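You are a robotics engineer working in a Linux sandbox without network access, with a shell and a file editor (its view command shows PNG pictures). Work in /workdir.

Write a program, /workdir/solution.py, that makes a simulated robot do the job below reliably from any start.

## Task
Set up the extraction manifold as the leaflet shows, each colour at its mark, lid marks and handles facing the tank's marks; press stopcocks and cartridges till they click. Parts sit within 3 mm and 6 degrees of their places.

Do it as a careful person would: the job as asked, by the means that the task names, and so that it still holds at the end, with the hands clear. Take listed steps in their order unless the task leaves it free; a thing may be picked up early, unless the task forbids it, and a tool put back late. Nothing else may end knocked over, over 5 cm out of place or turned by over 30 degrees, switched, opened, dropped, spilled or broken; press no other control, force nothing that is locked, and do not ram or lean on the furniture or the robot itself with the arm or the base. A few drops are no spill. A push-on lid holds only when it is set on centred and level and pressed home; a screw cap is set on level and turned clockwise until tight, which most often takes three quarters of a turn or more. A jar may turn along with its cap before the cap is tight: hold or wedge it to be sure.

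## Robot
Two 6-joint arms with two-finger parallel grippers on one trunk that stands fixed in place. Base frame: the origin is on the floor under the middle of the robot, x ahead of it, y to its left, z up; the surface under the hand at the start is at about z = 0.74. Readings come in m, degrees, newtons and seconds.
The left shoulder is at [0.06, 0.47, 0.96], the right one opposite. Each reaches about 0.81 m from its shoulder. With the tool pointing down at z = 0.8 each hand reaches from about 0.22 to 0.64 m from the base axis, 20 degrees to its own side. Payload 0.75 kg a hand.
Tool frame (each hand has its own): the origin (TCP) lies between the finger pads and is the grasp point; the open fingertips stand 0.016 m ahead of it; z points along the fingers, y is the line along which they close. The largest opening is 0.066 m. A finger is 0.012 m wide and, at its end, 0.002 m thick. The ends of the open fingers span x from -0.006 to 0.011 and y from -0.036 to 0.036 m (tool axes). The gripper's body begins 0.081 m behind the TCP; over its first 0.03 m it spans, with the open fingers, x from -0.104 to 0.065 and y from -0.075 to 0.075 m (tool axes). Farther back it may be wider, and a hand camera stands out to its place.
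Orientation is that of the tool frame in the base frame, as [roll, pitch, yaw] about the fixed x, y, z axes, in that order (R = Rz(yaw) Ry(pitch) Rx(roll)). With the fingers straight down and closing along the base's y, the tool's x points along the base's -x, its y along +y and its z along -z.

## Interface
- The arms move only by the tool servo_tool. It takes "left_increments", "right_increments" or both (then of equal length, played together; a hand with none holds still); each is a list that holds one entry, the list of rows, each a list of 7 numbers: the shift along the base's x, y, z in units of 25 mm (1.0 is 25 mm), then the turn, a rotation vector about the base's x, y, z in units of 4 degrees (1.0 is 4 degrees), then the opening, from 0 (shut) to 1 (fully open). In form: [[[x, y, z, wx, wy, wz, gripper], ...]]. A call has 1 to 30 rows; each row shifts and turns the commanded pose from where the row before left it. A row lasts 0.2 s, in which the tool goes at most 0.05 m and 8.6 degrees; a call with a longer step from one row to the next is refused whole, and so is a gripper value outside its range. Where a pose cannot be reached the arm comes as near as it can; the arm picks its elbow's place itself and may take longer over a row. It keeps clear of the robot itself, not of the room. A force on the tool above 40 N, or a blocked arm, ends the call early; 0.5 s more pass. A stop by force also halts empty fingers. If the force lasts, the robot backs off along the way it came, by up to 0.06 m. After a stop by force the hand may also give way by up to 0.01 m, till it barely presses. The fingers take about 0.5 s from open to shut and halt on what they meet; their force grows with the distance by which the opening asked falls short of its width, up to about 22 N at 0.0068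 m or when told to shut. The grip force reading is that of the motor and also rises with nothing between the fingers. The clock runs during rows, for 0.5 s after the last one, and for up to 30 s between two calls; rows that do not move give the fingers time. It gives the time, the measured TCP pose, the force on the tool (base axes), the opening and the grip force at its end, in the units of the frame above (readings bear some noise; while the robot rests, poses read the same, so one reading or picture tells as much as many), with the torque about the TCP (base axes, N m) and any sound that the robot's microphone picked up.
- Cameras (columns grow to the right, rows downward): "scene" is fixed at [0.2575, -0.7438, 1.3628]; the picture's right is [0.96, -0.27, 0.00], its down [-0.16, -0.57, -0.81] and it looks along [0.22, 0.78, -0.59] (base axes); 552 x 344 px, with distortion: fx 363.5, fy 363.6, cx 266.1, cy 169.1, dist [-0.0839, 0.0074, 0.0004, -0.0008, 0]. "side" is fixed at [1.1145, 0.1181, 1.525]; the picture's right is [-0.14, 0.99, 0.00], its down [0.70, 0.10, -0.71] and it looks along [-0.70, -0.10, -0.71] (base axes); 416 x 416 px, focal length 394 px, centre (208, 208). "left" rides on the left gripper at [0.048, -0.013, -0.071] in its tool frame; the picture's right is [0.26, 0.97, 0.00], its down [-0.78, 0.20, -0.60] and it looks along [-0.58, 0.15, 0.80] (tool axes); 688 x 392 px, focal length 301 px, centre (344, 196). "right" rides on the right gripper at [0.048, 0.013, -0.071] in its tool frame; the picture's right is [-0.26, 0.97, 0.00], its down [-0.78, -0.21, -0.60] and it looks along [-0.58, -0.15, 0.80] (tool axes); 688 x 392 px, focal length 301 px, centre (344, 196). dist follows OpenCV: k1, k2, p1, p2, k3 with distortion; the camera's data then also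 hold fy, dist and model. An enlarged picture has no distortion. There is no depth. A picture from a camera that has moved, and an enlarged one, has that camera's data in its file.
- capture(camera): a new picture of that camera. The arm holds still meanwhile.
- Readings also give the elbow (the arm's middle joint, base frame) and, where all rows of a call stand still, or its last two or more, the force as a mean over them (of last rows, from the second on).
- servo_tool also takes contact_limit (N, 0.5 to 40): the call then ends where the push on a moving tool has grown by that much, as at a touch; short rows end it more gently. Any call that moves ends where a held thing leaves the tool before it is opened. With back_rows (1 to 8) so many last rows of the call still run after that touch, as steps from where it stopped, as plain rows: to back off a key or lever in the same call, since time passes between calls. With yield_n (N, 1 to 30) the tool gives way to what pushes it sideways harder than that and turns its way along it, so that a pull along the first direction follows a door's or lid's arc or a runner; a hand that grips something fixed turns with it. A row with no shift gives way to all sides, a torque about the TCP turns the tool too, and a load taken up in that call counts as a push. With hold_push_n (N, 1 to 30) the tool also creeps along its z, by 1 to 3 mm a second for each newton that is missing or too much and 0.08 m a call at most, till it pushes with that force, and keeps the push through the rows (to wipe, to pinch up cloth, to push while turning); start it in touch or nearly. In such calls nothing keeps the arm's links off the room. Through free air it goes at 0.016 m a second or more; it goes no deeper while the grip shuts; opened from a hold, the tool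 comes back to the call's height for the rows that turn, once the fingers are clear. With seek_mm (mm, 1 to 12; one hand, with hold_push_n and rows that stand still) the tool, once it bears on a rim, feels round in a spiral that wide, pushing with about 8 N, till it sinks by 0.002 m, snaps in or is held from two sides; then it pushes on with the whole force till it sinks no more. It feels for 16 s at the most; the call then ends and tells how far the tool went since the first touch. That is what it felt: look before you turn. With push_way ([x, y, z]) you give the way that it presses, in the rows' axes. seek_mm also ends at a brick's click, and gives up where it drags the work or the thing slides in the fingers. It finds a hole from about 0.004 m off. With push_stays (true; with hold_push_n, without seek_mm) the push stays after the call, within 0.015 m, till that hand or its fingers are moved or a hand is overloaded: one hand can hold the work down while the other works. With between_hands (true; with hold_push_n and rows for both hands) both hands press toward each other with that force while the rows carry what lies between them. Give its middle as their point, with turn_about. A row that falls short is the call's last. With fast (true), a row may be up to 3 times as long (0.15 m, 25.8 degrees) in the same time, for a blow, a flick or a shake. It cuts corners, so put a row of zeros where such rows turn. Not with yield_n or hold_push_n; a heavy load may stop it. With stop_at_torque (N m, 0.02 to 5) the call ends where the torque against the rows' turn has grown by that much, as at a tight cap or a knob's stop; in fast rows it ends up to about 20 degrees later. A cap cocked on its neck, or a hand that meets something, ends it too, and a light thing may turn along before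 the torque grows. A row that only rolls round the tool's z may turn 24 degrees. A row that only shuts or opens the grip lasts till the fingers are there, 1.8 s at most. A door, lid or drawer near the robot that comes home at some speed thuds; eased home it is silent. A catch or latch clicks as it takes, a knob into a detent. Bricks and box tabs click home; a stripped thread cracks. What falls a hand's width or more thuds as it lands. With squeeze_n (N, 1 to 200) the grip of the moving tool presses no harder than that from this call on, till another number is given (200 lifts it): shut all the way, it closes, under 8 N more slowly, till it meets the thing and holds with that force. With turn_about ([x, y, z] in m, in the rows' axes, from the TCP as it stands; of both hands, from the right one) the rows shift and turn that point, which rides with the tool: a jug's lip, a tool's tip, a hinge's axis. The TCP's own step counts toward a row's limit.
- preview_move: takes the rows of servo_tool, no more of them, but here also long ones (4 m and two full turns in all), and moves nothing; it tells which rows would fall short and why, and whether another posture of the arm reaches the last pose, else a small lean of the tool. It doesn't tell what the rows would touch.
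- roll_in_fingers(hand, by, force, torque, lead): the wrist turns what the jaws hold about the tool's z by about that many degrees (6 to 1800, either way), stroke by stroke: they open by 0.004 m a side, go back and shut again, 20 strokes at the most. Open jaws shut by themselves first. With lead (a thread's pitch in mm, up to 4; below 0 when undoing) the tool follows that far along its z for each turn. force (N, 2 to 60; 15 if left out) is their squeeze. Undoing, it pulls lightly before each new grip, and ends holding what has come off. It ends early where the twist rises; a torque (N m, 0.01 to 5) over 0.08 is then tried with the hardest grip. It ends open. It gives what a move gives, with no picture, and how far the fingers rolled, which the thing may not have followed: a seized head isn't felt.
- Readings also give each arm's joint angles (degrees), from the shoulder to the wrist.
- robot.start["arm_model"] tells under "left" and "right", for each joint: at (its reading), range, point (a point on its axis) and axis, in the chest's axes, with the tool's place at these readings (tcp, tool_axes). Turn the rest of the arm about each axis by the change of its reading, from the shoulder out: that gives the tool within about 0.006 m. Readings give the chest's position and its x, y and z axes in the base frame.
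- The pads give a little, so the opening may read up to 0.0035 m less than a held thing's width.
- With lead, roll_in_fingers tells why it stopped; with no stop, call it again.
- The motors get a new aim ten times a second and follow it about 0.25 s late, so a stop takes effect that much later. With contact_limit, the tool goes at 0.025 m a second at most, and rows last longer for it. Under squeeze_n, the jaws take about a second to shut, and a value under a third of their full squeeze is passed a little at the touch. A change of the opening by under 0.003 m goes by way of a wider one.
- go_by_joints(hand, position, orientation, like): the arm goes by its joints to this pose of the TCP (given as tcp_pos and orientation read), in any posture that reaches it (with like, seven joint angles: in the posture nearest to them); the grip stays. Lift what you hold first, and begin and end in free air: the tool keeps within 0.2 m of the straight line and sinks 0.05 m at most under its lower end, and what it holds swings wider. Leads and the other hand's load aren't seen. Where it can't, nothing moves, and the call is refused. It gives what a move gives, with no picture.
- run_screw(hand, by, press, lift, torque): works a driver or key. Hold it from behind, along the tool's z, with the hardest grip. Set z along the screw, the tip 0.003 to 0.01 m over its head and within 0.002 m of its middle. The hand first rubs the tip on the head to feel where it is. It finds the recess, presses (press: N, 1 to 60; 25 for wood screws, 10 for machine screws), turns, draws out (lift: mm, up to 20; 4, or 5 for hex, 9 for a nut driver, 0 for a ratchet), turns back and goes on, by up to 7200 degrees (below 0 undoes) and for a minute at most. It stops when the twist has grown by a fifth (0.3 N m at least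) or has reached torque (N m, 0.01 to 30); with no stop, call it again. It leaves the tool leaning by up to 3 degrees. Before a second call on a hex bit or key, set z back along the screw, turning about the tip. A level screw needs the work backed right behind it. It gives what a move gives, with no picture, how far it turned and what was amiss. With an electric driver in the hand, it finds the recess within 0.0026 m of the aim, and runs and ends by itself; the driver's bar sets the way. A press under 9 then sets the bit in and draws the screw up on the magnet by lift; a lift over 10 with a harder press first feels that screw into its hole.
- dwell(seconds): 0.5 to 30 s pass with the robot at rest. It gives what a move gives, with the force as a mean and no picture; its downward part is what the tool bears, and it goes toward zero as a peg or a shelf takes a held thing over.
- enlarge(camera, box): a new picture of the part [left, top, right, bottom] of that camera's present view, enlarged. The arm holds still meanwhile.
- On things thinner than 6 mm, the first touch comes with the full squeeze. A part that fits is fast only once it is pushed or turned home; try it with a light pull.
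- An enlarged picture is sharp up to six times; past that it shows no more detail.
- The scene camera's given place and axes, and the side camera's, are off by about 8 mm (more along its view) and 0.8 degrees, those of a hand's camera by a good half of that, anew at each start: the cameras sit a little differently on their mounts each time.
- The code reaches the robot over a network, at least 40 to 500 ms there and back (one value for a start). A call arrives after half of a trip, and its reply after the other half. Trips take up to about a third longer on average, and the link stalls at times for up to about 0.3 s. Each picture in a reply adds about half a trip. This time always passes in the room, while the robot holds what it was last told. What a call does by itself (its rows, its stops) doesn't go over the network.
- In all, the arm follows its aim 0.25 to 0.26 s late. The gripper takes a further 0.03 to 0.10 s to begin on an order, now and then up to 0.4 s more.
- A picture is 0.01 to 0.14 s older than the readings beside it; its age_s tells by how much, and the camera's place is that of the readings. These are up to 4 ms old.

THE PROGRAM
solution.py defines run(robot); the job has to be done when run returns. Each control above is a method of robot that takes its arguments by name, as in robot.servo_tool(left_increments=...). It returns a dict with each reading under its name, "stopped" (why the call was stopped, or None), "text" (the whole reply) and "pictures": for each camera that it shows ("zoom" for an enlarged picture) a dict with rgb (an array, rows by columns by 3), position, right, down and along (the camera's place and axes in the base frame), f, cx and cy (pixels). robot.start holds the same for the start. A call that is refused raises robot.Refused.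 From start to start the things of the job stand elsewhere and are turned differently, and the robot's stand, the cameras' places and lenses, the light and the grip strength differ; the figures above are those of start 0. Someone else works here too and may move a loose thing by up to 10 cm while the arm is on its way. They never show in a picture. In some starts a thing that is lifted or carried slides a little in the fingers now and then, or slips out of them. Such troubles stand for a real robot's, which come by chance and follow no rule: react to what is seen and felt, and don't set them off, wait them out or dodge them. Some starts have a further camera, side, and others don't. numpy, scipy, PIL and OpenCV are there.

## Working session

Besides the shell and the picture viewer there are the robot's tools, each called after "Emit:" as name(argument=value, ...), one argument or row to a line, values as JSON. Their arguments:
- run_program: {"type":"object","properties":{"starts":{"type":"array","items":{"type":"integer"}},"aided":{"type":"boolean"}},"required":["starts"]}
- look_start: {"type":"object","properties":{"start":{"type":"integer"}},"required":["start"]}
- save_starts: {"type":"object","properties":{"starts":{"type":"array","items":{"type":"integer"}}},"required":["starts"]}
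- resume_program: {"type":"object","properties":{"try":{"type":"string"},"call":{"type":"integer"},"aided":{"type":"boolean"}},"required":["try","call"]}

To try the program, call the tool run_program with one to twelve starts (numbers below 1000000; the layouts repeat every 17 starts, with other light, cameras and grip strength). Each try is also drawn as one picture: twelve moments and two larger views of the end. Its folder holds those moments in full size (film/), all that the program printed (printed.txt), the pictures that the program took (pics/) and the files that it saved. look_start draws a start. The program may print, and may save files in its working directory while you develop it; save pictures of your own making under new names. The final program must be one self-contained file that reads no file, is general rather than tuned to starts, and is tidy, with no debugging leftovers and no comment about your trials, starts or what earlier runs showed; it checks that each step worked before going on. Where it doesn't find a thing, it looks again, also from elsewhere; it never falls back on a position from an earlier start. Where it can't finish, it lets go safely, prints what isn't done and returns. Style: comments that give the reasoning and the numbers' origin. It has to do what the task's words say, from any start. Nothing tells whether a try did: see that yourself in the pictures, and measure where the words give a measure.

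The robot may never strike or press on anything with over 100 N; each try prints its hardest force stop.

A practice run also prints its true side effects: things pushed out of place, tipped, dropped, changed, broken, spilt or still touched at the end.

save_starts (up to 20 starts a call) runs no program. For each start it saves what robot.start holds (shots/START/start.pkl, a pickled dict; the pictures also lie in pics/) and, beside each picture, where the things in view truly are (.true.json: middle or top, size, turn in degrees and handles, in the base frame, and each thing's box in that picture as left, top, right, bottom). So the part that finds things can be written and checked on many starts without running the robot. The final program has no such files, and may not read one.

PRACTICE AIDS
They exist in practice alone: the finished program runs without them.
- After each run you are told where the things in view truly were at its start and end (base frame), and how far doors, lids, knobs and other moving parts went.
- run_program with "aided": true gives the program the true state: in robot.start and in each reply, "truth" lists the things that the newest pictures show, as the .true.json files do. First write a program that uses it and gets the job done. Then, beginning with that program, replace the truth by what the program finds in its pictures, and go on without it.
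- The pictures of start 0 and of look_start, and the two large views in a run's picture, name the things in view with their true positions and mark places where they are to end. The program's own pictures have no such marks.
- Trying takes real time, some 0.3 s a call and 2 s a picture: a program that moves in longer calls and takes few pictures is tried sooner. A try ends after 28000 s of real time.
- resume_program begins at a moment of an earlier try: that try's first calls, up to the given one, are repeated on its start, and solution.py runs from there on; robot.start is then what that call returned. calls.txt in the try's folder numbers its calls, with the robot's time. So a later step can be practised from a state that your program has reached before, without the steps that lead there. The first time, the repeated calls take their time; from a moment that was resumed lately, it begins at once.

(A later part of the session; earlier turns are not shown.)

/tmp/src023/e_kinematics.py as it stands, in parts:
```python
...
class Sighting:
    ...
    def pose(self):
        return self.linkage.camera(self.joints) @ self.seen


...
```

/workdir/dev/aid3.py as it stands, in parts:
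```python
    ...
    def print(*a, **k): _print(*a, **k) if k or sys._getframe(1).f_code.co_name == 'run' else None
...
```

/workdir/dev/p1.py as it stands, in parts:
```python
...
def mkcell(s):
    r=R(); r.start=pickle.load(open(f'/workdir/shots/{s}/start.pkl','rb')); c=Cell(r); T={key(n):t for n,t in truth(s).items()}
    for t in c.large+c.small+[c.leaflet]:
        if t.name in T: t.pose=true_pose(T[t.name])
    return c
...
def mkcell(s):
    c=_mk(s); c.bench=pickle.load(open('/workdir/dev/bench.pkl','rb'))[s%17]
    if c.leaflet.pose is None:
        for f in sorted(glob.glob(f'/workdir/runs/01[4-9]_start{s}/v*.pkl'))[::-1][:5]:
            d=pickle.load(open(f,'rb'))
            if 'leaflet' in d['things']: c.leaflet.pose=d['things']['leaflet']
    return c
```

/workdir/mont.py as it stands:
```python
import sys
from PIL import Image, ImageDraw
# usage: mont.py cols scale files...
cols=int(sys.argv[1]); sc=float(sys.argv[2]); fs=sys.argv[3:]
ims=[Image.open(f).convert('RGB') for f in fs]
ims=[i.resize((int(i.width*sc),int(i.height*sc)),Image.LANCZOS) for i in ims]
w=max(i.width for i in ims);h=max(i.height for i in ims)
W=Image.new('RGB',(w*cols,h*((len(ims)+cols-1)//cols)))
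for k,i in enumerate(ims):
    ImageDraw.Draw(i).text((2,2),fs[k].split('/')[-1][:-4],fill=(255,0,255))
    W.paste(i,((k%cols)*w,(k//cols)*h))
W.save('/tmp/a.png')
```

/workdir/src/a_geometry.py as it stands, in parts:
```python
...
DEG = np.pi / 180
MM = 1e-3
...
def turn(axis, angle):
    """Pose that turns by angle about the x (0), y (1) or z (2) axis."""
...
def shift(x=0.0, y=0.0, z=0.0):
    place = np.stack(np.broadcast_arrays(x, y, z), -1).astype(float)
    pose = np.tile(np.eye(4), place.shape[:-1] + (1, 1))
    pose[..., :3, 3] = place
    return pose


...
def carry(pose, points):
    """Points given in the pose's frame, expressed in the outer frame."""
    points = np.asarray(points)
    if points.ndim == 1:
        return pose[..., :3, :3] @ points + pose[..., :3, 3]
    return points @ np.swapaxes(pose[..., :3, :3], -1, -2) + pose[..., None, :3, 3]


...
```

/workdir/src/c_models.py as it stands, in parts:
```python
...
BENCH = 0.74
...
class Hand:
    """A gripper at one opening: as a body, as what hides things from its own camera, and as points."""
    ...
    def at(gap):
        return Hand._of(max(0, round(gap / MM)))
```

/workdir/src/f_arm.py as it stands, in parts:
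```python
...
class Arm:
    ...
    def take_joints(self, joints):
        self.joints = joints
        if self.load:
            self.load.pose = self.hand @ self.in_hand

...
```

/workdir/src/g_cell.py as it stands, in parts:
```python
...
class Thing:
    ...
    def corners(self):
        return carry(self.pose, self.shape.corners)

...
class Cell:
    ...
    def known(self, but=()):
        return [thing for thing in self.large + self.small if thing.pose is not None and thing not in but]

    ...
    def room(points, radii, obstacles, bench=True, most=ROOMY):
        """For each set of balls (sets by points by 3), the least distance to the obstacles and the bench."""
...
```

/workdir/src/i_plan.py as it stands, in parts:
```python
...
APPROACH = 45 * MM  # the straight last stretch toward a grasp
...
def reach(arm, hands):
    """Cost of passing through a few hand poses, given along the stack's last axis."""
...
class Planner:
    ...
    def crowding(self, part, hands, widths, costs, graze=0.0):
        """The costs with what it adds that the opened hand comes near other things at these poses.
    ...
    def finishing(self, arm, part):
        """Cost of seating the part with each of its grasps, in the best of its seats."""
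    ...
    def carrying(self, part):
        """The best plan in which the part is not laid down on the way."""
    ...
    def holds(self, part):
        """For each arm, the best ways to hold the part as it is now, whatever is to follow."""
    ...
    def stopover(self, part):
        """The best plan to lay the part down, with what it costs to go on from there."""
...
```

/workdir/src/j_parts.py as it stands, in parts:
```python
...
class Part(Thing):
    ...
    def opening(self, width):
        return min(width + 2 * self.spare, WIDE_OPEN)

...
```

```bash
cd /workdir; cat src/l_fit.py; for s in 102 103 111; do echo == $s; cut -c1-200 runs/027_start$s/printed.txt | uniq -c | head -30; done
```

```text
# ------------------------------------------------------------------------------------------
# Measuring with both hands' cameras where a part is from its seat. Each picture shows the part
# and what it goes into, so the errors of the arms' readings drop out.
# ------------------------------------------------------------------------------------------

class Gauge:
    def __init__(self, cell, arm, part, seat):
        self.cell, self.arm, self.watcher, self.part, self.seat = cell, arm, cell.other(arm), part, seat
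        self.guides = [part.base] + [part.stopcock] * (part.stopcock not in (None, part))

    def at(self, height):
        return self.part.base.pose @ shift(z=height) @ self.seat

    def offsets(self):
        """How far each point of the part's foot is from its place when seated."""
        return carry(self.part.pose, self.part.foot) - carry(self.at(0), self.part.foot)

    def height(self):
        return self.offsets()[:, 2].max()

    def spin(self):
        return step_between(self.at(0), self.part.pose)[5]

    def priors(self):
        """Unknown are the steps, about the part's foot, of the part, of the manifold and of the watcher's camera."""
        return [held_prior(self.arm) if self.arm.load is self.part else belief(4, 6, 4, 8),
                belief(10, 2, 0.3, 3), belief(4, 2, 0.3, 0.6)]

    def pooled(self, fits):
        """The normal equations for the unknown steps from fits, each given with its view and thing."""
        information, pull = block_diag(*self.priors()), np.zeros(18)
        for view, thing, fit in fits:
            shares = [thing is self.part, thing is not self.part, -(view.arm is self.watcher)]
            rates = np.kron(shares, step_rates(self.part.pose[:3, 3], fit.pose[:3, 3]))
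            step, trust = fit.verdict(0.15 * MM)
            information += rates.T @ trust @ rates
            pull += rates.T @ trust @ (step_between(thing.pose, fit.pose) + step)
        return information, pull

    def measure(self, reach=6 * MM):
        """Look, and correct the poses of the part and the manifold; tells whether the part was seen."""
        cell, part, priors = self.cell, self.part, self.priors()
        zone = np.r_[part.corners, carry(part.base.pose, part.surroundings)]
        views = [cell.view(looker, zone, reach + 6 * MM) for looker in (self.arm, self.watcher)]
        if not part.plugged and (reach > 8 * MM or not part.light):
            cell.reconsider(views, part, reach, belief(6, 6, 6, 6))
        unknown, thought = (part, cell.tank, views[1]), (part.pose, cell.tank.resting()[0], views[1].pose)
        for slack, loose in ((reach, belief(6, 4, 4, 8)), (2 * MM, belief(2, 2, 2, 4)), (0, belief(0.5, 0.5, 1, 2))):
            fits = []
            for view, thing in itertools.product(views, [part] + self.guides):
                watched = view.arm is self.watcher
                prior = loose + (belief(99, 99, 0.6, 3) if thing is not part else priors[0] * (not watched))
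                fit = cell.fit(view, thing, slack * (1 + 0.5 * watched), prior)
                fits += [(view, thing, fit)] * bool(fit.sound)
            information, pull = self.pooled(fits)
            foot = shift(*part.pose[:3, 3])
            pull += np.concatenate([prior @ step_between(foot, first @ inverse(now.pose) @ foot)
                                    for prior, first, now in zip(priors, thought, unknown)])
            poses = [nudged(foot, step) @ inverse(foot) @ now.pose
                     for step, now in zip(np.linalg.solve(information, pull).reshape(3, 6), unknown)]
            cell.place(cell.tank, poses[1])
            cell.place(part, poses[0], alone=True)
            views[1].pose = poses[2]
        seen = [thing for _, thing, _ in fits]
        if not any(guide in seen for guide in self.guides):
            cell.lose(part.base)
            raise Trouble(f"the {part.base.name} is not where it was")
        return part in seen

    def foreseen(self, arm):
        """The fits that a picture from where the arm stands should give."""
        view, fits = self.cell.view_of(arm, arm.wide), []
        for thing in [self.part] + self.guides:
            outline = Outline(self.cell.screen(view, thing), thing.shape, thing.pose)
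            rates = 4 * outline.rates(thing.pose[:3, 3])  # enlarged, edges are good to a quarter of a pixel
            fits.append((view, thing, Fit(thing.pose, outline, np.ones(len(rates)), rates.T @ rates)))
        return fits

    def ranked(self, vantages):
        """The watcher's joint angles, best first: little error to expect, and many plain edges about the seat."""
        own, part, choices = self.foreseen(self.arm), self.part, []
        foot = part.pose[:3, 3]
        across = np.vstack([np.kron([1, -1, 0], step_rates(foot, point)[:2]) for point in carry(part.pose, part.foot)])
        for joints, cost in vantages:
            with self.watcher.supposing(joints):
                fits = self.foreseen(self.watcher)
            information, _ = self.pooled([entry for entry in own + fits if entry[2].count > 20])
            cost += 3 * np.log(np.trace(across @ np.linalg.solve(information, across.T)))
            for outline in (fit.outline for _, _, fit in fits):
                near = np.linalg.norm(outline.points - foot, axis=1) < part.shape.half[0] + 35 * MM
                cost -= 2 * np.log(3 + np.sum(near * np.where(outline.either_way, 0.4, 1)))
            choices.append((cost, joints))
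        return [joints for _, joints in sorted(choices, key=lambda choice: choice[0])]


# ------------------------------------------------------------------------------------------
# Setting a part into its seat. The holes leave about a millimetre, and the arm lands no better
# than that. A part that lands on a rim is lifted and set down again: rubbing it in would drag
# the tank along.
# ------------------------------------------------------------------------------------------

# Where to aim, in the base's frame, after each miss: a measurement may be a millimetre or two off.
NUDGES = 1.4 * MM * np.array([(0, 0), (0, 1), (0, -1), (0, 0), (1, 0), (-1, 0),
                              (0, 0), (1, 1), (-1, -1), (0, 0), (-1, 1), (1, -1)])


class Fitter(Gauge):
    def __init__(self, handler, planner, arm):
        seat = planner.seat_for(arm, arm.load)[0]
        self.handler, self.planner, self.drop = handler, planner, seat[2, 3] - arm.load.seat[2, 3]
        super().__init__(handler.cell, arm, arm.load, shift(z=-self.drop) @ seat)

    def hand_at(self, height):
        return self.at(height) @ inverse(self.arm.in_hand)

    def approach(self):
        """The watcher makes sure of the base; then the part is brought over it."""
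        cell, arm, part = self.cell, self.arm, self.part
        self.watcher.opening = WIDE_OPEN
        cell.park(self.watcher)
        self.handler.finder.scan(self.watcher)
        if part.base.lost:
            raise Trouble("the tank is not where it was")
        part.offered = True
        cell.go(arm, arm.joints_for(self.hand_at(part.hover)))
        self.post_watcher()
        if arm.gap < EMPTY or not self.measure(15 * MM) or np.isinf(part.seating(inverse(arm.in_hand))):
            raise Trouble(f"the {part.name} has slipped in the fingers")

    def post_watcher(self):
        cell, arm, part = self.cell, self.arm, self.part
        hands = np.array([self.hand_at(height) for height in (part.catches[0] + 3 * MM, part.hover, self.drop)])
        self.watcher.opening = WIDE_OPEN
        with arm.supposing(arm.joints_for(hands[0])):
            vantages = self.ranked(itertools.islice(self.planner.vantages(self.watcher, part), 120))
        for joints in vantages[:20]:
            with self.watcher.supposing(joints):
                obstacles = cell.obstacles(cell.known(), self.watcher)
            room = cell.room(carry(hands, Hand.at(arm.gap).points), 7 * MM, obstacles)
            with contextlib.suppress(Trouble):
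                if room.min() > ROOMY / 2:
                    return cell.go(self.watcher, joints)

    def poise(self, height, tolerance, aside=(0, 0)):
        points = carry(self.arm.in_hand, np.r_[self.part.foot, 40 * MM * np.eye(3)])
        self.arm.settle(shift(*aside) @ self.hand_at(height), tolerance, points, UP, tries=6)

    def enter(self, catch, first):
        """Bring the part's edge past the rim that it meets at this height."""
        arm, part = self.arm, self.part
        depth, downhill = max(catch - part.plunge, self.drop - 1 * MM), np.zeros(2)
        for peck, nudge in enumerate(NUDGES if part.light else NUDGES / 2):  # long edges are measured better
            aside = downhill + part.base.pose[:2, :2] @ nudge
            if peck or first:
                if not nudge.any():
                    self.poise(catch + 4 * MM, 1.5 * MM)
                    self.measure()
                self.poise(catch + 3 * MM, 0.9 * MM, aside)
            arm.glide(shift(*aside) @ self.hand_at(depth), 5 * MM, free=False)
            if not part.light:
                # A long part swings in the fingers, so the hand does not feel it catch; its caught end stays high.
                self.measure()
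                downhill = np.clip(downhill / 2 + part.pose[:2, 2] * 0.4 * MM / DEG, -2 * MM, 2 * MM)
            if self.height() < max((catch + depth) / 2, catch - 3.5 * MM) or arm.gap < EMPTY:
                return
        raise Trouble(f"the {part.name} does not go in")

    def insert(self):
        """Put the part in and let go; tells whether it was felt to go in."""
        self.approach()
        for catch in self.part.catches[self.part.catches > self.drop + 3 * MM]:
            self.enter(catch, catch == self.part.catches[0])
        self.arm.glide(self.hand_at(self.drop - 1 * MM), 5 * MM, free=False)
        felt = self.arm.gap > EMPTY
        self.handler.let_go(self.arm)
        return felt and self.part.light

    def fit_in(self):
        part = self.part
        felt = self.insert()
        self.cell.place(part, part.home, alone=True)
        self.handler.withdraw(self.arm)
        if not self.measure(8 * MM) and not felt:
            self.cell.lose(part)
            raise Trouble(f"the {part.name} is not in its place")
        self.check()
        play = np.zeros(2) if part.light else np.clip(self.offsets().mean(0)[:2], -2 * MM, 2 * MM)
        # The rack's holes are counted from the tank's first mark, whichever way round it went in.
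        part.pose, part.seated = shift(*play) @ part.base.pose @ part.seat @ turn(2, self.spin()), True

    def check(self):
        """Once past its rims, a part has less play than the 3 mm allowed."""
        if self.height() > min(0.6 * self.part.catches.min(), 8 * MM) or np.abs(self.offsets()[:, :2]).max() > 8 * MM:
            raise Trouble(f"the {self.part.name} does not sit right")


class Plugger(Fitter):
    """For stopcocks and cartridges. A pull or side push of 1.5 N undoes a stopcock's click, and then it may turn."""

    def __init__(self, handler, planner, arm):
        super().__init__(handler, planner, arm)
        # Its own click makes that count -1. Clicks that other parts lack are not its concern.
        self.missing = max(self.cell.missing_clicks, -1)

    @property
    def clicked(self):
        return self.cell.missing_clicks <= self.missing

    def press(self):
        """Press harder and harder till it clicks: a stopcock does by 7 N, a cartridge by 11 N."""
        cell, arm, part = self.cell, self.arm, self.part
        touching, tip = arm.joints, part.pose[:3, 3]
        for force in (2, 4, 7, 11, 16):
            arm.bear_down(force, tip, touching)
            if cell.missing_clicks < 0 and (part is part.stopcock or force >= 11):
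                break
        if part.plugged:  # then it has clicked by now, though a sound between two calls goes unheard
            arm.clicks += cell.missing_clicks - min(cell.missing_clicks, self.missing)
        arm.clicks += min(cell.missing_clicks + 1, 0)
        self.missing = min(self.missing, cell.missing_clicks)
        if force > 2:  # the hand would spring down as it opens
            arm.bear_down(2.5, tip, arm.joints)

    def line_up(self, nudge):
        part, height = self.part, self.part.catches[0] + 5 * MM
        self.poise(height + 2 * MM, 2 * MM)
        self.measure()
        self.poise(height, 1.6 * MM)
        for _ in range(3):
            aside = np.r_[part.base.pose[:2, :2] @ nudge, 0]
            self.arm.ease_onto(self.arm.in_hand[:3, 3], self.at(height)[:3, 3] + aside)
            if self.arm.gap < EMPTY or not self.measure(4 * MM):
                raise Trouble(f"the {part.name} has slipped in the fingers")
            if np.linalg.norm((self.offsets().mean(0) - aside)[:2]) < 0.9 * MM:
                break

    def sight_stopcock(self):
        """See how the stopcock's handle stands and, after a pop, whether the stopcock is still in its socket."""
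        stopcock = self.part.stopcock
        gauge = Gauge(self.cell, self.arm, stopcock, stopcock.seat)
        seen = gauge.measure()
        if self.cell.missing_clicks > 0 and not self.part.plugged and not (seen and gauge.height() < PLUG * MM):
            stopcock.plugged, stopcock.seated, stopcock.lost = False, False, not seen
            raise Trouble(f"the {stopcock.name} has come out")
        stopcock.pose = stopcock.home

    def plug(self):
        cell, part = self.cell, self.part
        for nudge in NUDGES[:7]:
            self.line_up(nudge)
            if cell.missing_clicks > 0 and part.stopcock.seated:
                self.sight_stopcock()
            self.arm.clicks += min(cell.missing_clicks, 0)
            self.missing = cell.missing_clicks - 1
            self.arm.lower(self.height() + 1 * MM)
            self.press()
            # When all has clicked it is let go at once, as a pop during a look would go unheard.
            sure = cell.missing_clicks < 0 and self.height() < 3 * MM
            if sure or (self.measure() or self.clicked) and self.height() < (4.5 if self.clicked else 2.5) * MM:
                part.plugged = True
                return
            self.guides = self.guides[:1]  # the stopcock might come up with the cartridge
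        raise Trouble(f"the {part.name} does not go in")

    def insert(self):
        arm, part = self.arm, self.part
        if part.plugged:
            self.post_watcher()
            self.press()
        else:
            self.approach()
            self.plug()
        for corrections in range(6):
            grasp, width = inverse(part.base.pose) @ self.hand_at(0), arm.gap
            self.handler.let_go(arm)
            self.sight_stopcock()
            # A cartridge spins freely in its stopcock, so only the stopcock itself can be turned right. Of the
            # 6 degrees allowed, some are kept for the error of the measurement and for what the cartridge does.
            askew = part.spin * (part is part.stopcock)
            if self.clicked and abs(askew) < (2.5 + 0.2 * corrections) * DEG or corrections == 5:
                return True
            self.handler.take_hold(arm, part, part.base.pose @ grasp, width)
            arm.glide(self.at(-1 * MM) @ turn(2, -askew) @ inverse(self.at(0)) @ arm.hand, free=False)
            self.press()

    def check(self):
        if not self.clicked:
            self.part.plugged = self.height() < PLUG * MM
            raise Trouble(f"the {self.part.name} has popped")


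== 102
      1 lid: the left arm was stopped: stopped in row 11 (left hand): the held thing left the tool; the commanded pose is now the measured one
     17 lid: there is no way to take the lid to its place
      1 Not done: the lid is not in its place; the red stopcock is not in its place; the yellow stopcock is not in its place; the green stopcock is not in its place; the blue stopcock is not in its place; the
== 103
      1 green cartridge: the green cartridge is not where it was thought to be
      1 green cartridge: the left hand is blocked
      2 green cartridge: the green cartridge has slipped in the fingers
      1 green cartridge: the fingers missed the green cartridge
      3 green cartridge: the left hand is blocked
      1 green cartridge: the green cartridge has slipped in the fingers
      3 green cartridge: the left hand is blocked
      1 green cartridge: the right hand is blocked
      1 green cartridge: the green cartridge has slipped in the fingers
      1 green cartridge: the right hand is blocked
      1 Not done: the green cartridge is not in its place
== 111
      1 red stopcock: the right hand is blocked
      1 red stopcock: the left hand is blocked
      1 red cartridge: the red stopcock has come out
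      2 red stopcock: the fingers missed the red stopcock
      2 blue cartridge: the blue cartridge is not where it was thought to be
      1 blue cartridge: the right hand is blocked
      1 red cartridge: the red cartridge is not where it was thought to be
      1 Not done: the red cartridge is not in its place
```

```bash
cd /workdir; ls runs/027_start102 runs/027_start102/film; ls runs/027_start102/pics | wc -l; ls runs/027_start102/pics | tail -8; ls runs | tail -24; cat dev/p1.py; cat dev/smoke.py; cat dev/ed.py
```

```text
runs/027_start102:
calls.txt
film
film.png
pics
printed.txt
solution.py

runs/027_start102/film:
00_0s.png
01_25s.png
02_61s.png
03_85s.png
04_141s.png
05_179s.png
06_237s.png
07_297s.png
08_369s.png
09_458s.png
10_600s.png
11_713s.png
342
412_zoom.json
412_zoom.png
413_left.json
413_left.png
414_zoom.json
414_zoom.png
415_right.json
415_right.png
025_start31
025_start32
025_start33
025_start39
026_start36
026_start37
026_start38
026_start40
026_start41
026_start45
026_start46
026_start47
026_start49
026_start66
027_start102
027_start103
027_start104
027_start105
027_start106
027_start107
027_start108
027_start109
027_start110
027_start111
from v1 import *
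class R: pass
def key(n):
    w=n.split(); return ' '.join(w[-2:]) if 'board' in n else (w[0]+' '+w[-1] if w[0] in CN else w[-1])
def gs(g):
    G=g.poses[0]; return f"({G[0,3]*1e3:.0f},z{G[2,3]*1e3:.0f} l{angle_between(G[:3,2],-UP)/DEG:.0f}{'^' if G[2,0]>.01 else ''})"
def mkcell(s):
    r=R(); r.start=pickle.load(open(f'/workdir/shots/{s}/start.pkl','rb')); c=Cell(r); T={key(n):t for n,t in truth(s).items()}
    for t in c.large+c.small+[c.leaflet]:
        if t.name in T: t.pose=true_pose(T[t.name])
    return c
if __name__=='__main__':
  for s in map(int,sys.argv[1:]):
    t0=time.time(); c=mkcell(s); P=Planner(c); out=[]
    if s==5: c.tank.pose=shift(.649,.065,.74)@turn(2,-90*DEG)
    for p in [c.rack]+c.tubes+[c.lid]+c.stopcocks+c.cartridges:
        pl=P.plan(p); out.append(f"{p.name.split()[-1][:2]}:{pl.cost:.1f}"+(pl.arm.side[0].upper()+gs(pl.grasp)+(gs(pl.next_grasp) if pl.next_grasp else '') if pl.arm else ''))
        p.pose=p.base.pose@p.seat
    print(s,f'{time.time()-t0:.0f}s',' '.join(out),flush=True)
_mk=mkcell
def mkcell(s):
    c=_mk(s); c.bench=pickle.load(open('/workdir/dev/bench.pkl','rb'))[s%17]
    if c.leaflet.pose is None:
        for f in sorted(glob.glob(f'/workdir/runs/01[4-9]_start{s}/v*.pkl'))[::-1][:5]:
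            d=pickle.load(open(f,'rb'))
            if 'leaflet' in d['things']: c.leaflet.pose=d['things']['leaflet']
    return c
# control-flow test with an ideal robot and ideal vision
from p1 import *
import traceback, v1
rng=np.random.default_rng(1); N=[0,0]; FAIL=float(os.environ.get('FAIL',0))
def send(self,aims,**k):
    N[0]+=1; assert np.isfinite(np.array(aims)).all(); self.aim=aims[-1]; q=posture(inverse(self.linkage.shoulder)@self.aim); q2=q
    for _ in range(3): q2=q+sag(q2)
    assert np.isfinite(q2).all()
    self.take_joints(q2); self.gap=self.opening or getattr(self,'w',.012)
    if rng.random()<FAIL: raise Trouble('random')
Arm.send=send
def picture(self,box=None): N[1]+=1; return self.wide
Arm.picture=picture
_th=Handler.take_hold
def th(arm,part,target,width): arm.w=width-.001; _th(arm,part,target,width)
Handler.take_hold=staticmethod(th)
Cell.reconsider=lambda *a:None
def fit(self,view,thing,reach,prior=None):
    o=Outline(self.screen(view,thing),thing.shape,thing.pose)
    if len(o.points)<6: return Fit(thing.pose)
    r=o.rates(thing.pose[:3,3])*4; return Fit(thing.pose,o,np.full(len(r),.8),r.T@r)
Cell.fit=fit
def press(self):
    if not self.part.plugged: self.arm.clicks+=1
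Plugger.press=press
_ss=Plugger.sight_stopcock
def ss(s): _ss(s); s.part.stopcock.pose=s.part.stopcock.pose@turn(2,rng.normal(0,2*DEG))
Plugger.sight_stopcock=ss
_pl=Planner.plan
def pl(s,p):
    r=_pl(s,p); print(f"{p.name[0]}{p.name.split()[-1][0]}{r.cost:.1f}",end=' ',flush=True); return r
Planner.plan=pl
_mw=Planner.making_way
def mw(s,p,o):
    t=time.time(); r=_mw(s,p,o); print('SLIDE',r.cost,r.arm and gs(r.grasp),r.arm and step_between(o,r.site)/U,round(time.time()-t)); return r
Planner.making_way=mw
_fo=Arm.follow
def fo(a,path,*k,**kw):
    if a.load and sys._getframe(1).f_code.co_name=='go' and os.environ.get('WAY'):
        P=a.linkage.hand(np.vstack([a.joints,path]))@a.in_hand; m=carry(P,a.load.shape.middle); d=unit((m[-1]-m[0])[:2]); print(f"[{len(path)} side{np.abs((m-m[0])[:,:2]@[d[1],-d[0]]).max()/MM:.0f} up{(m[:,2].max()-m[[0,-1],2].max())/MM:.0f}"+(f" tilt{angle_between(P[:,:3,2],UP).max()/DEG:.0f}" if not a.load.light else '')+']',end=' ')
    _fo(a,path,*k,**kw)
Arm.follow=fo
def scan(self,arm):
    for t in self.cell.known(): t.lost=False
Finder.scan=scan
def survey(self):
    scan(self,None)
    for arm in self.cell.arms: arm.take_joints(np.array([20*arm.mirror,-25,105,0,90,-20*arm.mirror])*DEG); arm.aim=arm.aim_for(arm.joints)
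Finder.survey=survey
_CELL=Cell
for s in map(int,sys.argv[1:]):
    cc=mkcell(s)
    if os.environ.get('FLIP'):
        n,roll=os.environ['FLIP'].split(); p=getattr(cc,n); cc.random=np.random.default_rng(s); p.pose=next(itertools.islice(Planner(cc).free_places(p),30,None))@turn(0,float(roll)*DEG); p.pose[2,3]+=BENCH-p.corners[:,2].min(); print(p.middle,end=' ')
        _ji=Job.__init__
        def ji(j,r,_ji=_ji): _ji(j,r); j.steps=[[p]]
        Job.__init__=ji
    class Fake:
        def __new__(k,r): return cc
        room=staticmethod(_CELL.room)
    v1.Cell=Fake; r=R(); r.Refused=KeyboardInterrupt; N[:]=0,0; t=time.time()
    run(r); print(s,N,round(time.time()-t),flush=True); v1.Cell=_CELL
def ed(f,*pairs):
    p='/workdir/src/'+f.removesuffix('.py')+'.py' if '/' not in f else f; s=open(p).read()
    for a,b in zip(pairs[::2],pairs[1::2]):
        assert s.count(a)==1,(s.count(a),a); s=s.replace(a,b)
    open(p,'w').write(s)
def between(f,a,b,new):
    p='/workdir/src/'+f.removesuffix('.py')+'.py' if '/' not in f else f; s=open(p).read(); assert s.count(a)==1,(s.count(a),a); i=s.index(a); j=s.index(b,i+1) if b else len(s)
    open(p,'w').write(s[:i]+new+s[j:])
```

```bash
cd /workdir; cut -c1-110 runs/027_start102/calls.txt | sed -n '235,300p' | awk '{print $1,$2,$3,$4,$5}' | paste - - - - ; ls runs/027_start102/pics | grep png | tail -100 | tr '\n' ' '
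```

```text
235 427.8 s servo_tool 	236 429.2 s servo_tool 	237 430.6 s servo_tool 	238 432.2 s servo_tool 
239 434.8 s servo_tool 	240 436.4 s servo_tool 	241 437.8 s servo_tool 	242 440.0 s servo_tool 
243 440.3 s enlarge 	244 440.4 s enlarge 	245 445.5 s servo_tool 	246 445.6 s capture 
247 449.8 s servo_tool 	248 449.9 s enlarge 	249 451.6 s servo_tool 	250 453.1 s servo_tool 
251 455.1 s servo_tool 	252 456.5 s servo_tool 	253 457.9 s servo_tool 	254 460.5 s servo_tool 
255 460.6 s capture 	256 460.9 s capture 	257 464.9 s servo_tool 	258 467.6 s servo_tool 
259 468.8 s servo_tool 	260 470.0 s servo_tool 	261 471.4 s servo_tool 	262 471.5 s enlarge 
263 471.9 s capture 	264 474.6 s enlarge 	265 474.9 s capture 	266 482.8 s servo_tool 
267 482.9 s enlarge 	268 483.3 s capture 	269 491.5 s servo_tool 	270 491.6 s enlarge 
271 491.7 s capture 	272 500.8 s servo_tool 	273 500.9 s enlarge 	274 501.5 s capture 
275 508.9 s servo_tool 	276 509.0 s enlarge 	277 509.6 s capture 	278 516.1 s servo_tool 
279 517.3 s servo_tool 	280 517.4 s enlarge 	281 517.9 s capture 	282 522.3 s enlarge 
283 522.9 s capture 	284 529.4 s servo_tool 	285 530.6 s servo_tool 	286 530.7 s enlarge 
287 531.3 s capture 	288 534.6 s enlarge 	289 535.2 s capture 	290 541.5 s servo_tool 
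291 542.7 s servo_tool 	292 542.8 s enlarge 	293 543.5 s capture 	294 547.8 s enlarge 
295 548.3 s capture 	296 555.5 s servo_tool 	297 556.7 s servo_tool 	298 556.8 s enlarge 
299 557.3 s capture 	300 560.6 s enlarge 		
172_zoom.png 173_right.png 177_zoom.png 178_zoom.png 186_zoom.png 187_zoom.png 200_zoom.png 201_zoom.png 203_right.png 205_zoom.png 212_zoom.png 213_right.png 216_zoom.png 217_zoom.png 225_zoom.png 226_zoom.png 236_zoom.png 237_zoom.png 239_right.png 241_zoom.png 251_zoom.png 252_right.png 255_zoom.png 256_zoom.png 261_zoom.png 262_zoom.png 280_zoom.png 281_zoom.png 283_right.png 285_zoom.png 293_left.png 294_right.png 300_zoom.png 301_left.png 302_zoom.png 303_right.png 306_zoom.png 307_left.png 309_zoom.png 310_right.png 312_zoom.png 313_left.png 316_zoom.png 317_right.png 320_zoom.png 321_left.png 322_zoom.png 323_right.png 326_zoom.png 327_left.png 328_zoom.png 329_right.png 333_zoom.png 334_left.png 335_zoom.png 336_right.png 339_zoom.png 340_left.png 341_zoom.png 342_right.png 347_zoom.png 348_left.png 350_zoom.png 351_right.png 353_zoom.png 354_left.png 357_zoom.png 358_left.png 361_zoom.png 362_left.png 366_zoom.png 367_left.png 370_zoom.png 371_left.png 374_zoom.png 375_left.png 380_zoom.png 381_left.png 382_zoom.png 383_right.png 387_zoom.png 388_left.png 389_zoom.png 390_right.png 393_zoom.png 394_left.png 395_zoom.png 396_right.png 399_zoom.png 400_left.png 401_zoom.png 403_right.png 406_zoom.png 407_left.png 408_zoom.png 409_right.png 412_zoom.png 413_left.png 414_zoom.png 415_right.png 
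```

View /workdir/runs/027_start102/film.png

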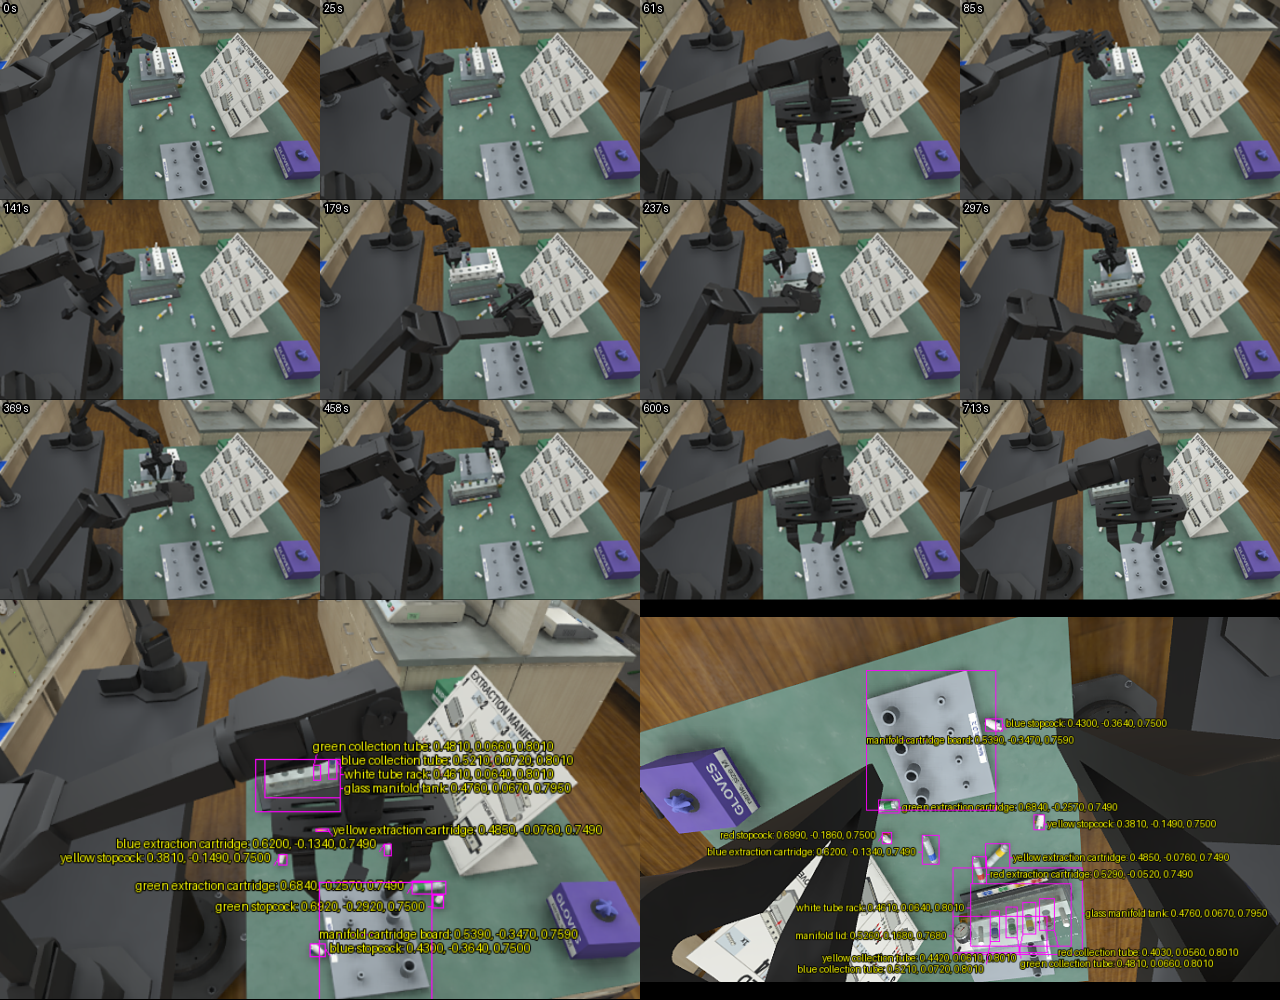

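```bash
cd /workdir; rm -f /tmp/a.png; P=runs/027_start102/pics; python3 mont.py 2 1 $P/293_left.png $P/300_zoom.png $P/301_left.png $P/307_left.png $P/313_left.png $P/321_left.png
```

```text
(no output)
```

View /tmp/a.png

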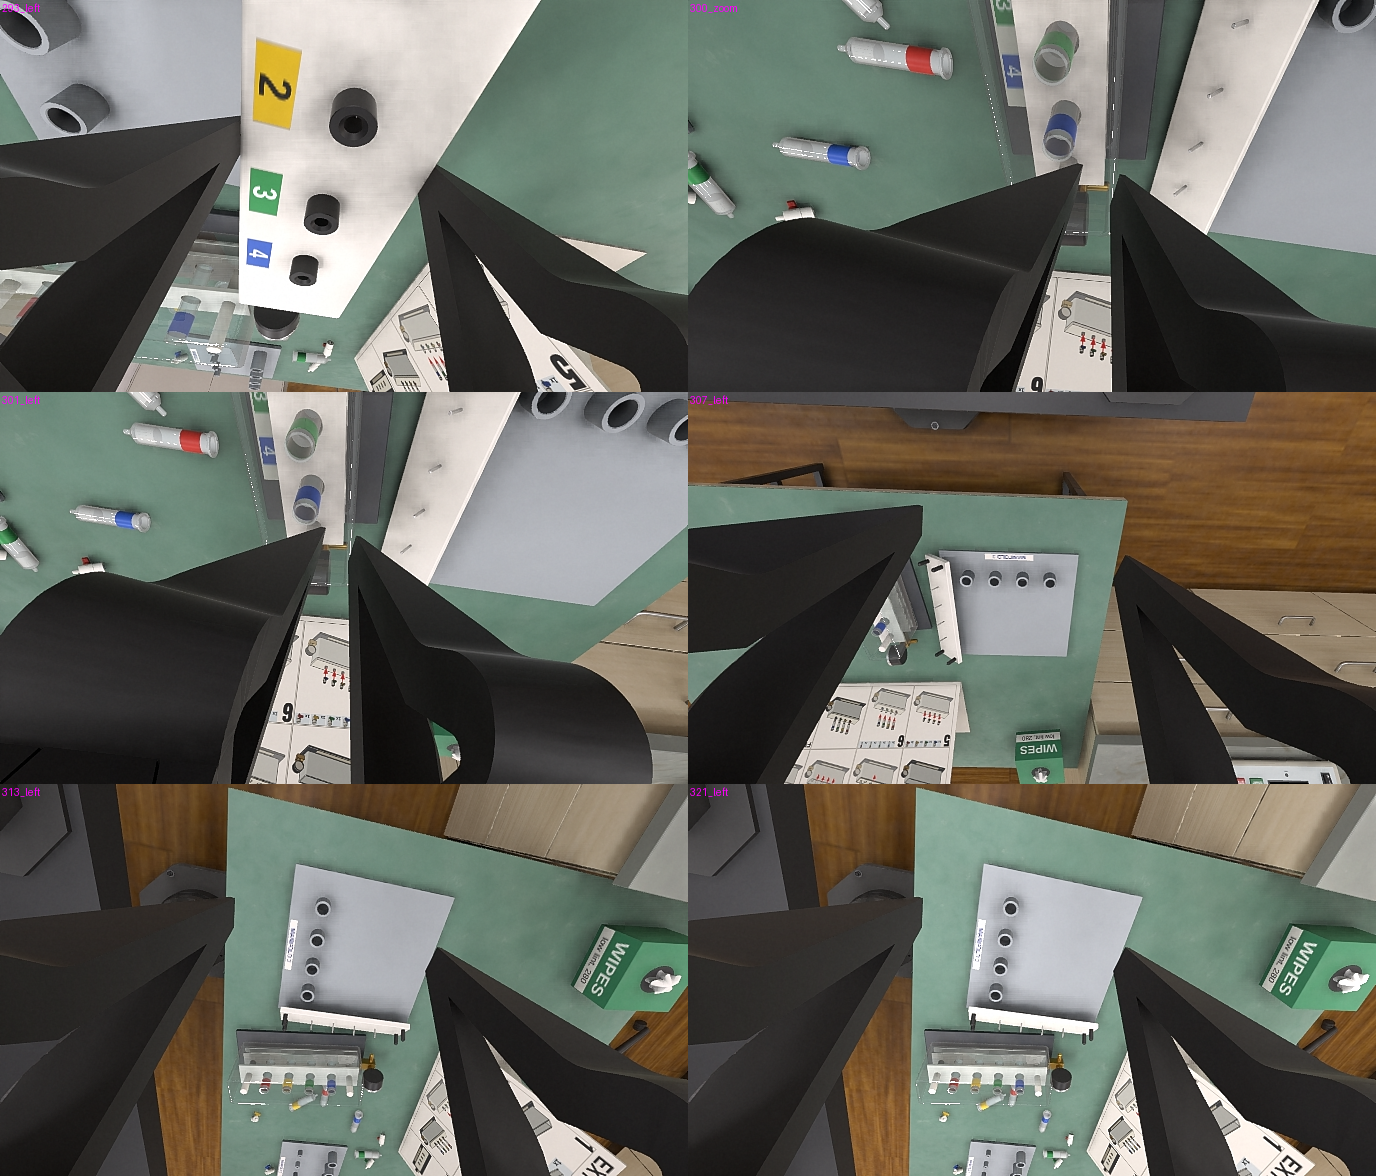

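```bash
cd /workdir; sed -n 1,135p src/c_models.py | grep -n -A16 "def lid_shape"; grep -n "LID_TOP\b.*=" src/c_models.py; cd dev; cat > q1.py <<'E'
from p1 import *
def setup(s):
    c=mkcell(s)
    for t in c.known(): t.lost=False
    for p in [c.rack]+c.tubes: p.pose=p.base.pose@p.seat; p.seated=True; p.lost=False
    for arm in c.arms: arm.take_joints(np.array([20*arm.mirror,-25,105,0,90,-20*arm.mirror])*DEG)
    return c
if __name__=='__main__':
  for roll in (-90,-100,-112):
    c=setup(0); P=Planner(c); p=c.lid
    p.pose=shift(.526,.168,.768)@turn(2,1*DEG)@turn(0,roll*DEG)@shift(*-p.shape.middle); p.pose[2,3]+=BENCH-p.corners[:,2].min()
    t=time.time(); H=P.holds(p); print(roll,p.middle,{a.side:(len(g.costs),g.costs[0].round(2),g.widths[:8]) for a,g in H.items()})
    print({a.side:np.isfinite(P.finishing(a,p)+p.grasps.costs).sum() for a in c.arms},P.carrying(p).cost,P.stopover(p).cost,time.time()-t)
E
OPENBLAS_NUM_THREADS=1 python3 q1.py
```

```text
33:def lid_shape():
34-    marks = [box(colour, span(21.5, x), span(10.3, -21), (LID_TOP, LID_TOP + 0.1)) for colour, x in SEATS.items()]
35-    ports = [Round(DARK, (LID_TOP, PORT_TOP), 5.9, at=(x, 0)) for x in SEATS.values()]
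36-    legs = [Round(DARK, (4, LID_UNDERSIDE), 3.9, at=at, rims=()) for at in itertools.product(span(216), span(40))]
37-    underneath = box(PLAIN, span(222), span(46), (0, LID_UNDERSIDE))
38-    return Shape([box(WHITE, span(235), span(59), (LID_UNDERSIDE, LID_TOP))] + marks + ports + legs, [underneath])
39-
40-
41-def tube_shape(colour):
42-    bore = Round(PLAIN, (76, 76.05), 8.1, rims=())  # the lip and the band's inside give too many dull edges
43-    lip = Round(PLAIN, (76, TUBE_TOP), 8)
44-    return Shape([Round(GLASS, (0, 60), 8, rims=(0,)), Round(colour, (60, 76), 8.1), bore], [lip])
45-
46-
47-def tip_solids():
48-    return [Round(WHITE, (0, 0.6), 1.5, 2.1, rims=(0,)), Round(WHITE, (0.6, TIP), 2.1, rims=())]
49-
11:LID_UNDERSIDE, LID_TOP, PORT_TOP = 22.8, 32.8, 41.3
35:    ports = [Round(DARK, (LID_TOP, PORT_TOP), 5.9, at=(x, 0)) for x in SEATS.values()]
-90 [0.53 0.17 0.77] {'left': (36, np.float64(1.32), array([0.01, 0.01, 0.01, 0.01, 0.01, 0.01, 0.01, 0.01]))}
{'left': np.int64(330), 'right': np.int64(84)} 9.335229882279398 4.5350230651622025 6.4070024490356445
-100 [0.53 0.17 0.77] {'left': (18, np.float64(1.34), array([0.01, 0.01, 0.01, 0.01, 0.01, 0.01, 0.01, 0.01]))}
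{'left': np.int64(330), 'right': np.int64(84)} 9.368021543628567 4.618004561598049 5.75529932975769
-112 [0.53 0.17 0.77] {}
{'left': np.int64(330), 'right': np.int64(84)} inf inf 0.18223929405212402
```

```bash
cd /workdir/dev; cat > q2.py <<'E'
from q1 import *
for roll in (-100,-112):
    c=setup(0); P=Planner(c); p=c.lid
    p.pose=shift(.526,.168,.768)@turn(2,1*DEG)@turn(0,roll*DEG)@shift(*-p.shape.middle); p.pose[2,3]+=BENCH-p.corners[:,2].min()
    g=p.grasps[p.grasps.widths==0.01]; at=p.pose@g.poses; k=at[:,2,2]<0; g=g[k]; at=at[k]
    way=at[:,None]@shift(z=np.array([0,-.4,-1])*APPROACH)
    print(g.costs.round(1)); print(reach(c.left,way).round(1)); print(reach(c.left,np.concatenate([way, (shift(z=p.lift) @ at)[:, None]], 1)).round(1)); print(P.crowding(p,way,g.widths,np.zeros(len(at)),.0025).round(1))
    h=Hand.at(p.opening(.01))
    for t in c.known([p]): 
        r=Cell.room(carry(at,h.points),h.radii,[(t.shape,t.pose)],bench=False)
        if r.min()<.01: print(t.name,(r/MM).round(0))
E
OPENBLAS_NUM_THREADS=1 python3 q2.py; cd ..; cat src/c_models.py | sed -n 1,32p; sed -n 50,135p src/c_models.py
```

```text
[inf inf inf inf inf inf inf inf inf inf inf inf inf inf inf inf inf inf inf inf inf inf inf inf inf inf inf inf inf inf inf inf inf inf inf inf inf inf inf inf]
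[0.  0.3 0.3 0.  0.  0.3 0.2 0.  0.1 inf 0.2 inf 0.5 inf 0.3 inf 0.7 inf 0.3 inf 0.  0.3 0.3 0.  0.  inf 0.3 inf 0.1 inf 0.2 inf 0.4 inf 0.2 inf 0.6 inf 0.4 inf]
[0.  0.3 0.3 0.  0.  0.3 0.3 0.  0.1 inf 0.2 inf 0.5 inf 0.3 inf 0.7 inf 0.3 inf 0.  0.3 0.3 0.  0.  inf 0.3 inf 0.1 inf 0.2 inf 0.4 inf 0.2 inf 0.6 inf 0.4 inf]
[0.  0.  0.  0.  0.  0.  0.  0.  0.  0.  0.  0.  0.  0.2 0.  0.9 0.  0.7 1.3 inf 0.  0.  0.  0.  0.  0.  0.  0.  0.  0.  0.  0.  0.  0.  0.  0.  0.  0.  inf inf]
tank [20. 20. 20. 20. 20. 20. 20. 20. 18. 15. 17. 13. 16.  4. 15.  2. 13.  2. 12.  1. 20. 20. 20. 20. 20. 20. 20. 20. 18. 20. 14. 20.  9. 20.  9. 20.  7. 20.  6. 20.]
tube board [20. 20. 20. 20. 20. 20. 20. 20. 20. 20. 20. 20. 20. 20. 20. 20. 18. 19. 16. -7. 20. 20. 20. 20. 20. 20. 20. 20. 20. 20. 20. 20. 20. 20. 20. 20.  6. 19. -7. 20.]
leaflet [20. 20. 20. 20. 20. 20. 20. 20. 20. 20. 20. 20. 20. 20. 20. 20. 20. 20. 20. 20. 20. 20. 20. 20. 20. 20. 20. 20. 20. 20. 20. 20. 20. 20. 20. 20. 20. 20. 20.  8.]
[inf inf inf inf inf inf inf inf inf inf inf inf inf inf inf inf inf inf inf inf inf inf inf inf inf inf inf inf inf inf inf inf inf inf inf inf inf inf inf inf]
[0.  0.9 0.9 0.  0.  0.9 0.7 0.  inf inf inf inf inf inf 0.4 inf inf inf 0.4 inf 0.  0.7 0.7 0.  0.  0.8 0.6 0.9 0.6 inf 1.  inf 1.4 inf 0.6 inf inf inf 0.5 inf]
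[0.  0.9 0.9 0.  0.  0.9 0.7 0.  inf inf inf inf inf inf 0.5 inf inf inf 0.4 inf 0.  0.7 0.7 0.  0.  0.8 0.6 0.9 0.6 inf 1.  inf 1.5 inf 0.8 inf inf inf 0.5 inf]
[0.  0.  0.  0.  0.  0.  0.  0.  0.  0.  0.  0.  0.  0.  0.  0.  0.  0.  inf inf 0.  0.  0.  0.  0.  0.  0.  0.  0.  0.  0.  0.  0.  0.  0.  0.  0.9 0.  inf inf]
tube board [ 20.  20.  20.  20.  20.  20.  20.  20.  20.  20.  20.  20.  18.  20.  15.  20.   9.  13.   9.  -9.  20.  20.  20.  20.  20.  20.  20.  20.  20.  20.  20.  20.  13.
  20.  19.  20.   2.  13. -10.  20.]
leaflet [20. 20. 20. 20. 20. 20. 20. 20. 20. 20. 20. 20. 20. 20. 20. 20. 20. 20. 20. 20. 20. 20. 20. 20. 20. 20. 20. 20. 20. 20. 20. 20. 20. 20. 20. 20. 20. 20. 20.  5.]
# ------------------------------------------------------------------------------------------
# The things. Sizes are in mm, measured on the parts by fitting outlines to close-up pictures.
# Each frame has z up from the foot, x along the row of four, and the marks on the -y side.
# ------------------------------------------------------------------------------------------

BENCH = 0.74
SEATS = {RED: -60, YELLOW: -20, GREEN: 20, BLUE: 60}  # marks 1 to 4 along the tank, rack and lid
BOARD_TOP = 8
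TANK_FLOOR, TANK_RIM = 16, 110
POST_X, POST_TOP, RACK_FLOOR, RACK_DECK = 94, 90, 4, 50
LID_UNDERSIDE, LID_TOP, PORT_TOP = 22.8, 32.8, 41.3
TUBE_TOP, STOPCOCK_TOP, CARTRIDGE_TOP = 82, 29, 73
TIP, PLUG = 7, 6.7  # the length of the tips of stopcocks and cartridges, and how deep they plug in


def tank_shape():
    marks = [box(colour, span(22, x), span(12.7, -42.7), (8.1, 8.2)) for colour, x in SEATS.items()]
    glass = [box(PLAIN, span(236), span(5, side * 27.5), (8, TANK_RIM)) for side in (-1, 1)]
    glass += [box(PLAIN, span(5, side * 115.5), span(60), (8, TANK_RIM)) for side in (-1, 1)]
    gauge = [Round(PLAIN, span(21), 21, frame=shift(140 * MM, 0, 72 * MM) @ turn(0, 90 * DEG)),
             box(PLAIN, (118, 149), (-9, 27), (26, 52))]
    base = [box(CHARCOAL, span(254.5), span(109.5), (0.8, 8)), box(WHITE, span(170), span(16.5, -42.7), (8, 8.1))]
    return Shape(base + marks + gauge, glass, glazed=box(PLAIN, span(235), span(60), (8, TANK_RIM)))


def rack_shape():
    plates = [box(WHITE, span(222.4), span(46), zs) for zs in ((0, RACK_FLOOR), (15, 18), (46.5, RACK_DECK))]
    posts = [Round(WHITE, (RACK_DECK, POST_TOP), 6, at=(side * POST_X, 0)) for side in (-1, 1)]
    holes = [Round(PLAIN, (RACK_DECK, RACK_DECK + 0.1), 8.6, at=(x, 0), rims=(1,)) for x in SEATS.values()]
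    return Shape(plates + posts + holes)



def stopcock_shape(colour):
    hub = Round(colour, (4.5, 10.3), 3.85, frame=shift(z=14 * MM) @ turn(0, 90 * DEG), rims=())
    handle = box(colour, span(15.6), (-13.8, -10.3), span(5.2, 14))
    socket = Round(SLATE, (26.3, 26.35), 2.45, rims=(1,), sunk=4.5)
    body = [Round(WHITE, (TIP, 20.5), 6.5), Round(WHITE, (20.5, STOPCOCK_TOP), 6)]
    return Shape(tip_solids() + body + [socket, hub, handle])


def cartridge_shape(colour):
    return Shape(tip_solids() + [
        Round(WHITE, (TIP, 11), 4, 8, rims=(0,)), Round(WHITE, (11, 49), 8, rims=(0,)), Round(colour, (49, 65), 8.1),
        Round(WHITE, (65, 71), 8, rims=()), Round(WHITE, (71, CARTRIDGE_TOP), 10)])


CUPS = (-78, -26, 26, 78)


def tube_board_shape():
    plate = [box(GREY, span(260), span(250), (7.7, BOARD_TOP)), box(WHITE, span(90), span(13, -117), (8, 8.1))]
    return Shape(plate + [Round(SLATE, (8, 29), 12, at=(x, -75)) for x in CUPS],
                 [box(PLAIN, span(260), span(250), (0, 8))] + [Round(PLAIN, (29, 32), 12, at=(x, -75)) for x in CUPS])


def cartridge_board_shape():
    plate = [box(GREY, span(220), span(170), (7.7, BOARD_TOP)), box(WHITE, span(90), span(14, -77), (8, 8.1))]
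    stands = [(x, y, radius, top) for x in CUPS for y, radius, top in ((50, 12, 35), (-35, 6, 18))]
    rims = [Round(PLAIN, (top, top + 3), radius, at=(x, y)) for x, y, radius, top in stands]
    return Shape(plate + [Round(SLATE, (8, top), radius, at=(x, y)) for x, y, radius, top in stands],
                 [box(PLAIN, span(220), span(170), (0, 8))] + rims)


def leaflet_shape():
    """A sheet that leans back on its easel, taken as one wedge."""
    return Shape([Block(WHITE, [(x, y, z) for x in span(420) for y, z in ((-96, 0), (90, 265), (96, 0), (96, 265))])])


LEAFLET_FOOT = box(WHITE, span(420), (-96, -56), (0, 1))  # the sheet's lowest strip, as if it lay flat

# The beam that carries the arms, their feet on it, and the mast behind them.
TRUNK = Shape([box(DARK, (-200, 175), span(1200), (0, 835)), box(DARK, (-200, -40), span(100), (835, 1600))]
              + [Round(DARK, (835, 1000), 95, at=(60, y)) for y in span(940)])
FOREARM_SHAPE = Shape([Round(DARK, (-30, 330), 40)])

# A hand's frame has the tool's axes and its origin midway between the very ends of the fingers.
FINGERTIPS = shift(3 * MM, 0, 16 * MM)
LENS = np.array([45, 0, -87]) * MM  # about where its camera is
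# Cuts through a finger: z, its extent in x, and how far its inner and outer face lie beyond the gap.
FINGER_CUTS = [(0, (-5, 5), (0, 1.6)), (-22, (-12.1, 9.6), (1.9, 11)), (-45, (-19.5, 14.4), (4.3, 19.5)),
               (-64, (-26, 20), (5.5, 23)), (-97, (-30, 24), (4, 24))]


def finger_solids(gap, pieces):
    return [Block(DARK, [(cut[1][i], side * (gap / MM / 2 + cut[2][j]), cut[0])
                         for i in (0, 1) for j in (0, 1) for cut in (back, front)])
            for front, back in zip(FINGER_CUTS, FINGER_CUTS[1:pieces + 1]) for side in (-1, 1)]


class Hand:
    """A gripper at one opening: as a body, as what hides things from its own camera, and as points."""

    def __init__(self, gap):
        fingers = finger_solids(gap, 4)
        knuckles = shift(13 * MM, 0, -66 * MM) @ turn(0, 90 * DEG)
        bulges = [Round(DARK, span(20, side * (gap / MM / 2 + 15.7)), 11.5, frame=knuckles) for side in (-1, 1)]
        rail, motor = box(DARK, (-28, 20), span(150), (-127, -97)), box(DARK, span(64), span(56), (-215, -127))
        housing = box(DARK, (-108, -28), span(50), (-162, -112))
        camera = box(DARK, (20, 63), span(48), (-107, -81))
        self.body = Shape(fingers + bulges + [rail, motor, housing, camera])
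        self.screen = Shape(fingers + bulges + [rail])
        # Points stand sparser away from the tips, and each then stands for a ball of half that spacing.
        spacings = [2.5, 2.5, 5, 5] + [8] * 6 + [14] * 4
        skins = [solid.skin(spacing * MM) for solid, spacing in zip(self.body.solids, spacings)]
        self.points = np.concatenate(skins)
        self.radii = np.interp(-self.points[:, 2], [0.015, 0.045, 0.1], [0, 1 * MM, 7 * MM])

    @staticmethod
    @functools.lru_cache(None)
    def _of(millimetres):
        return Hand(millimetres * MM)

    @staticmethod
    def at(gap):
        return Hand._of(max(0, round(gap / MM)))
```

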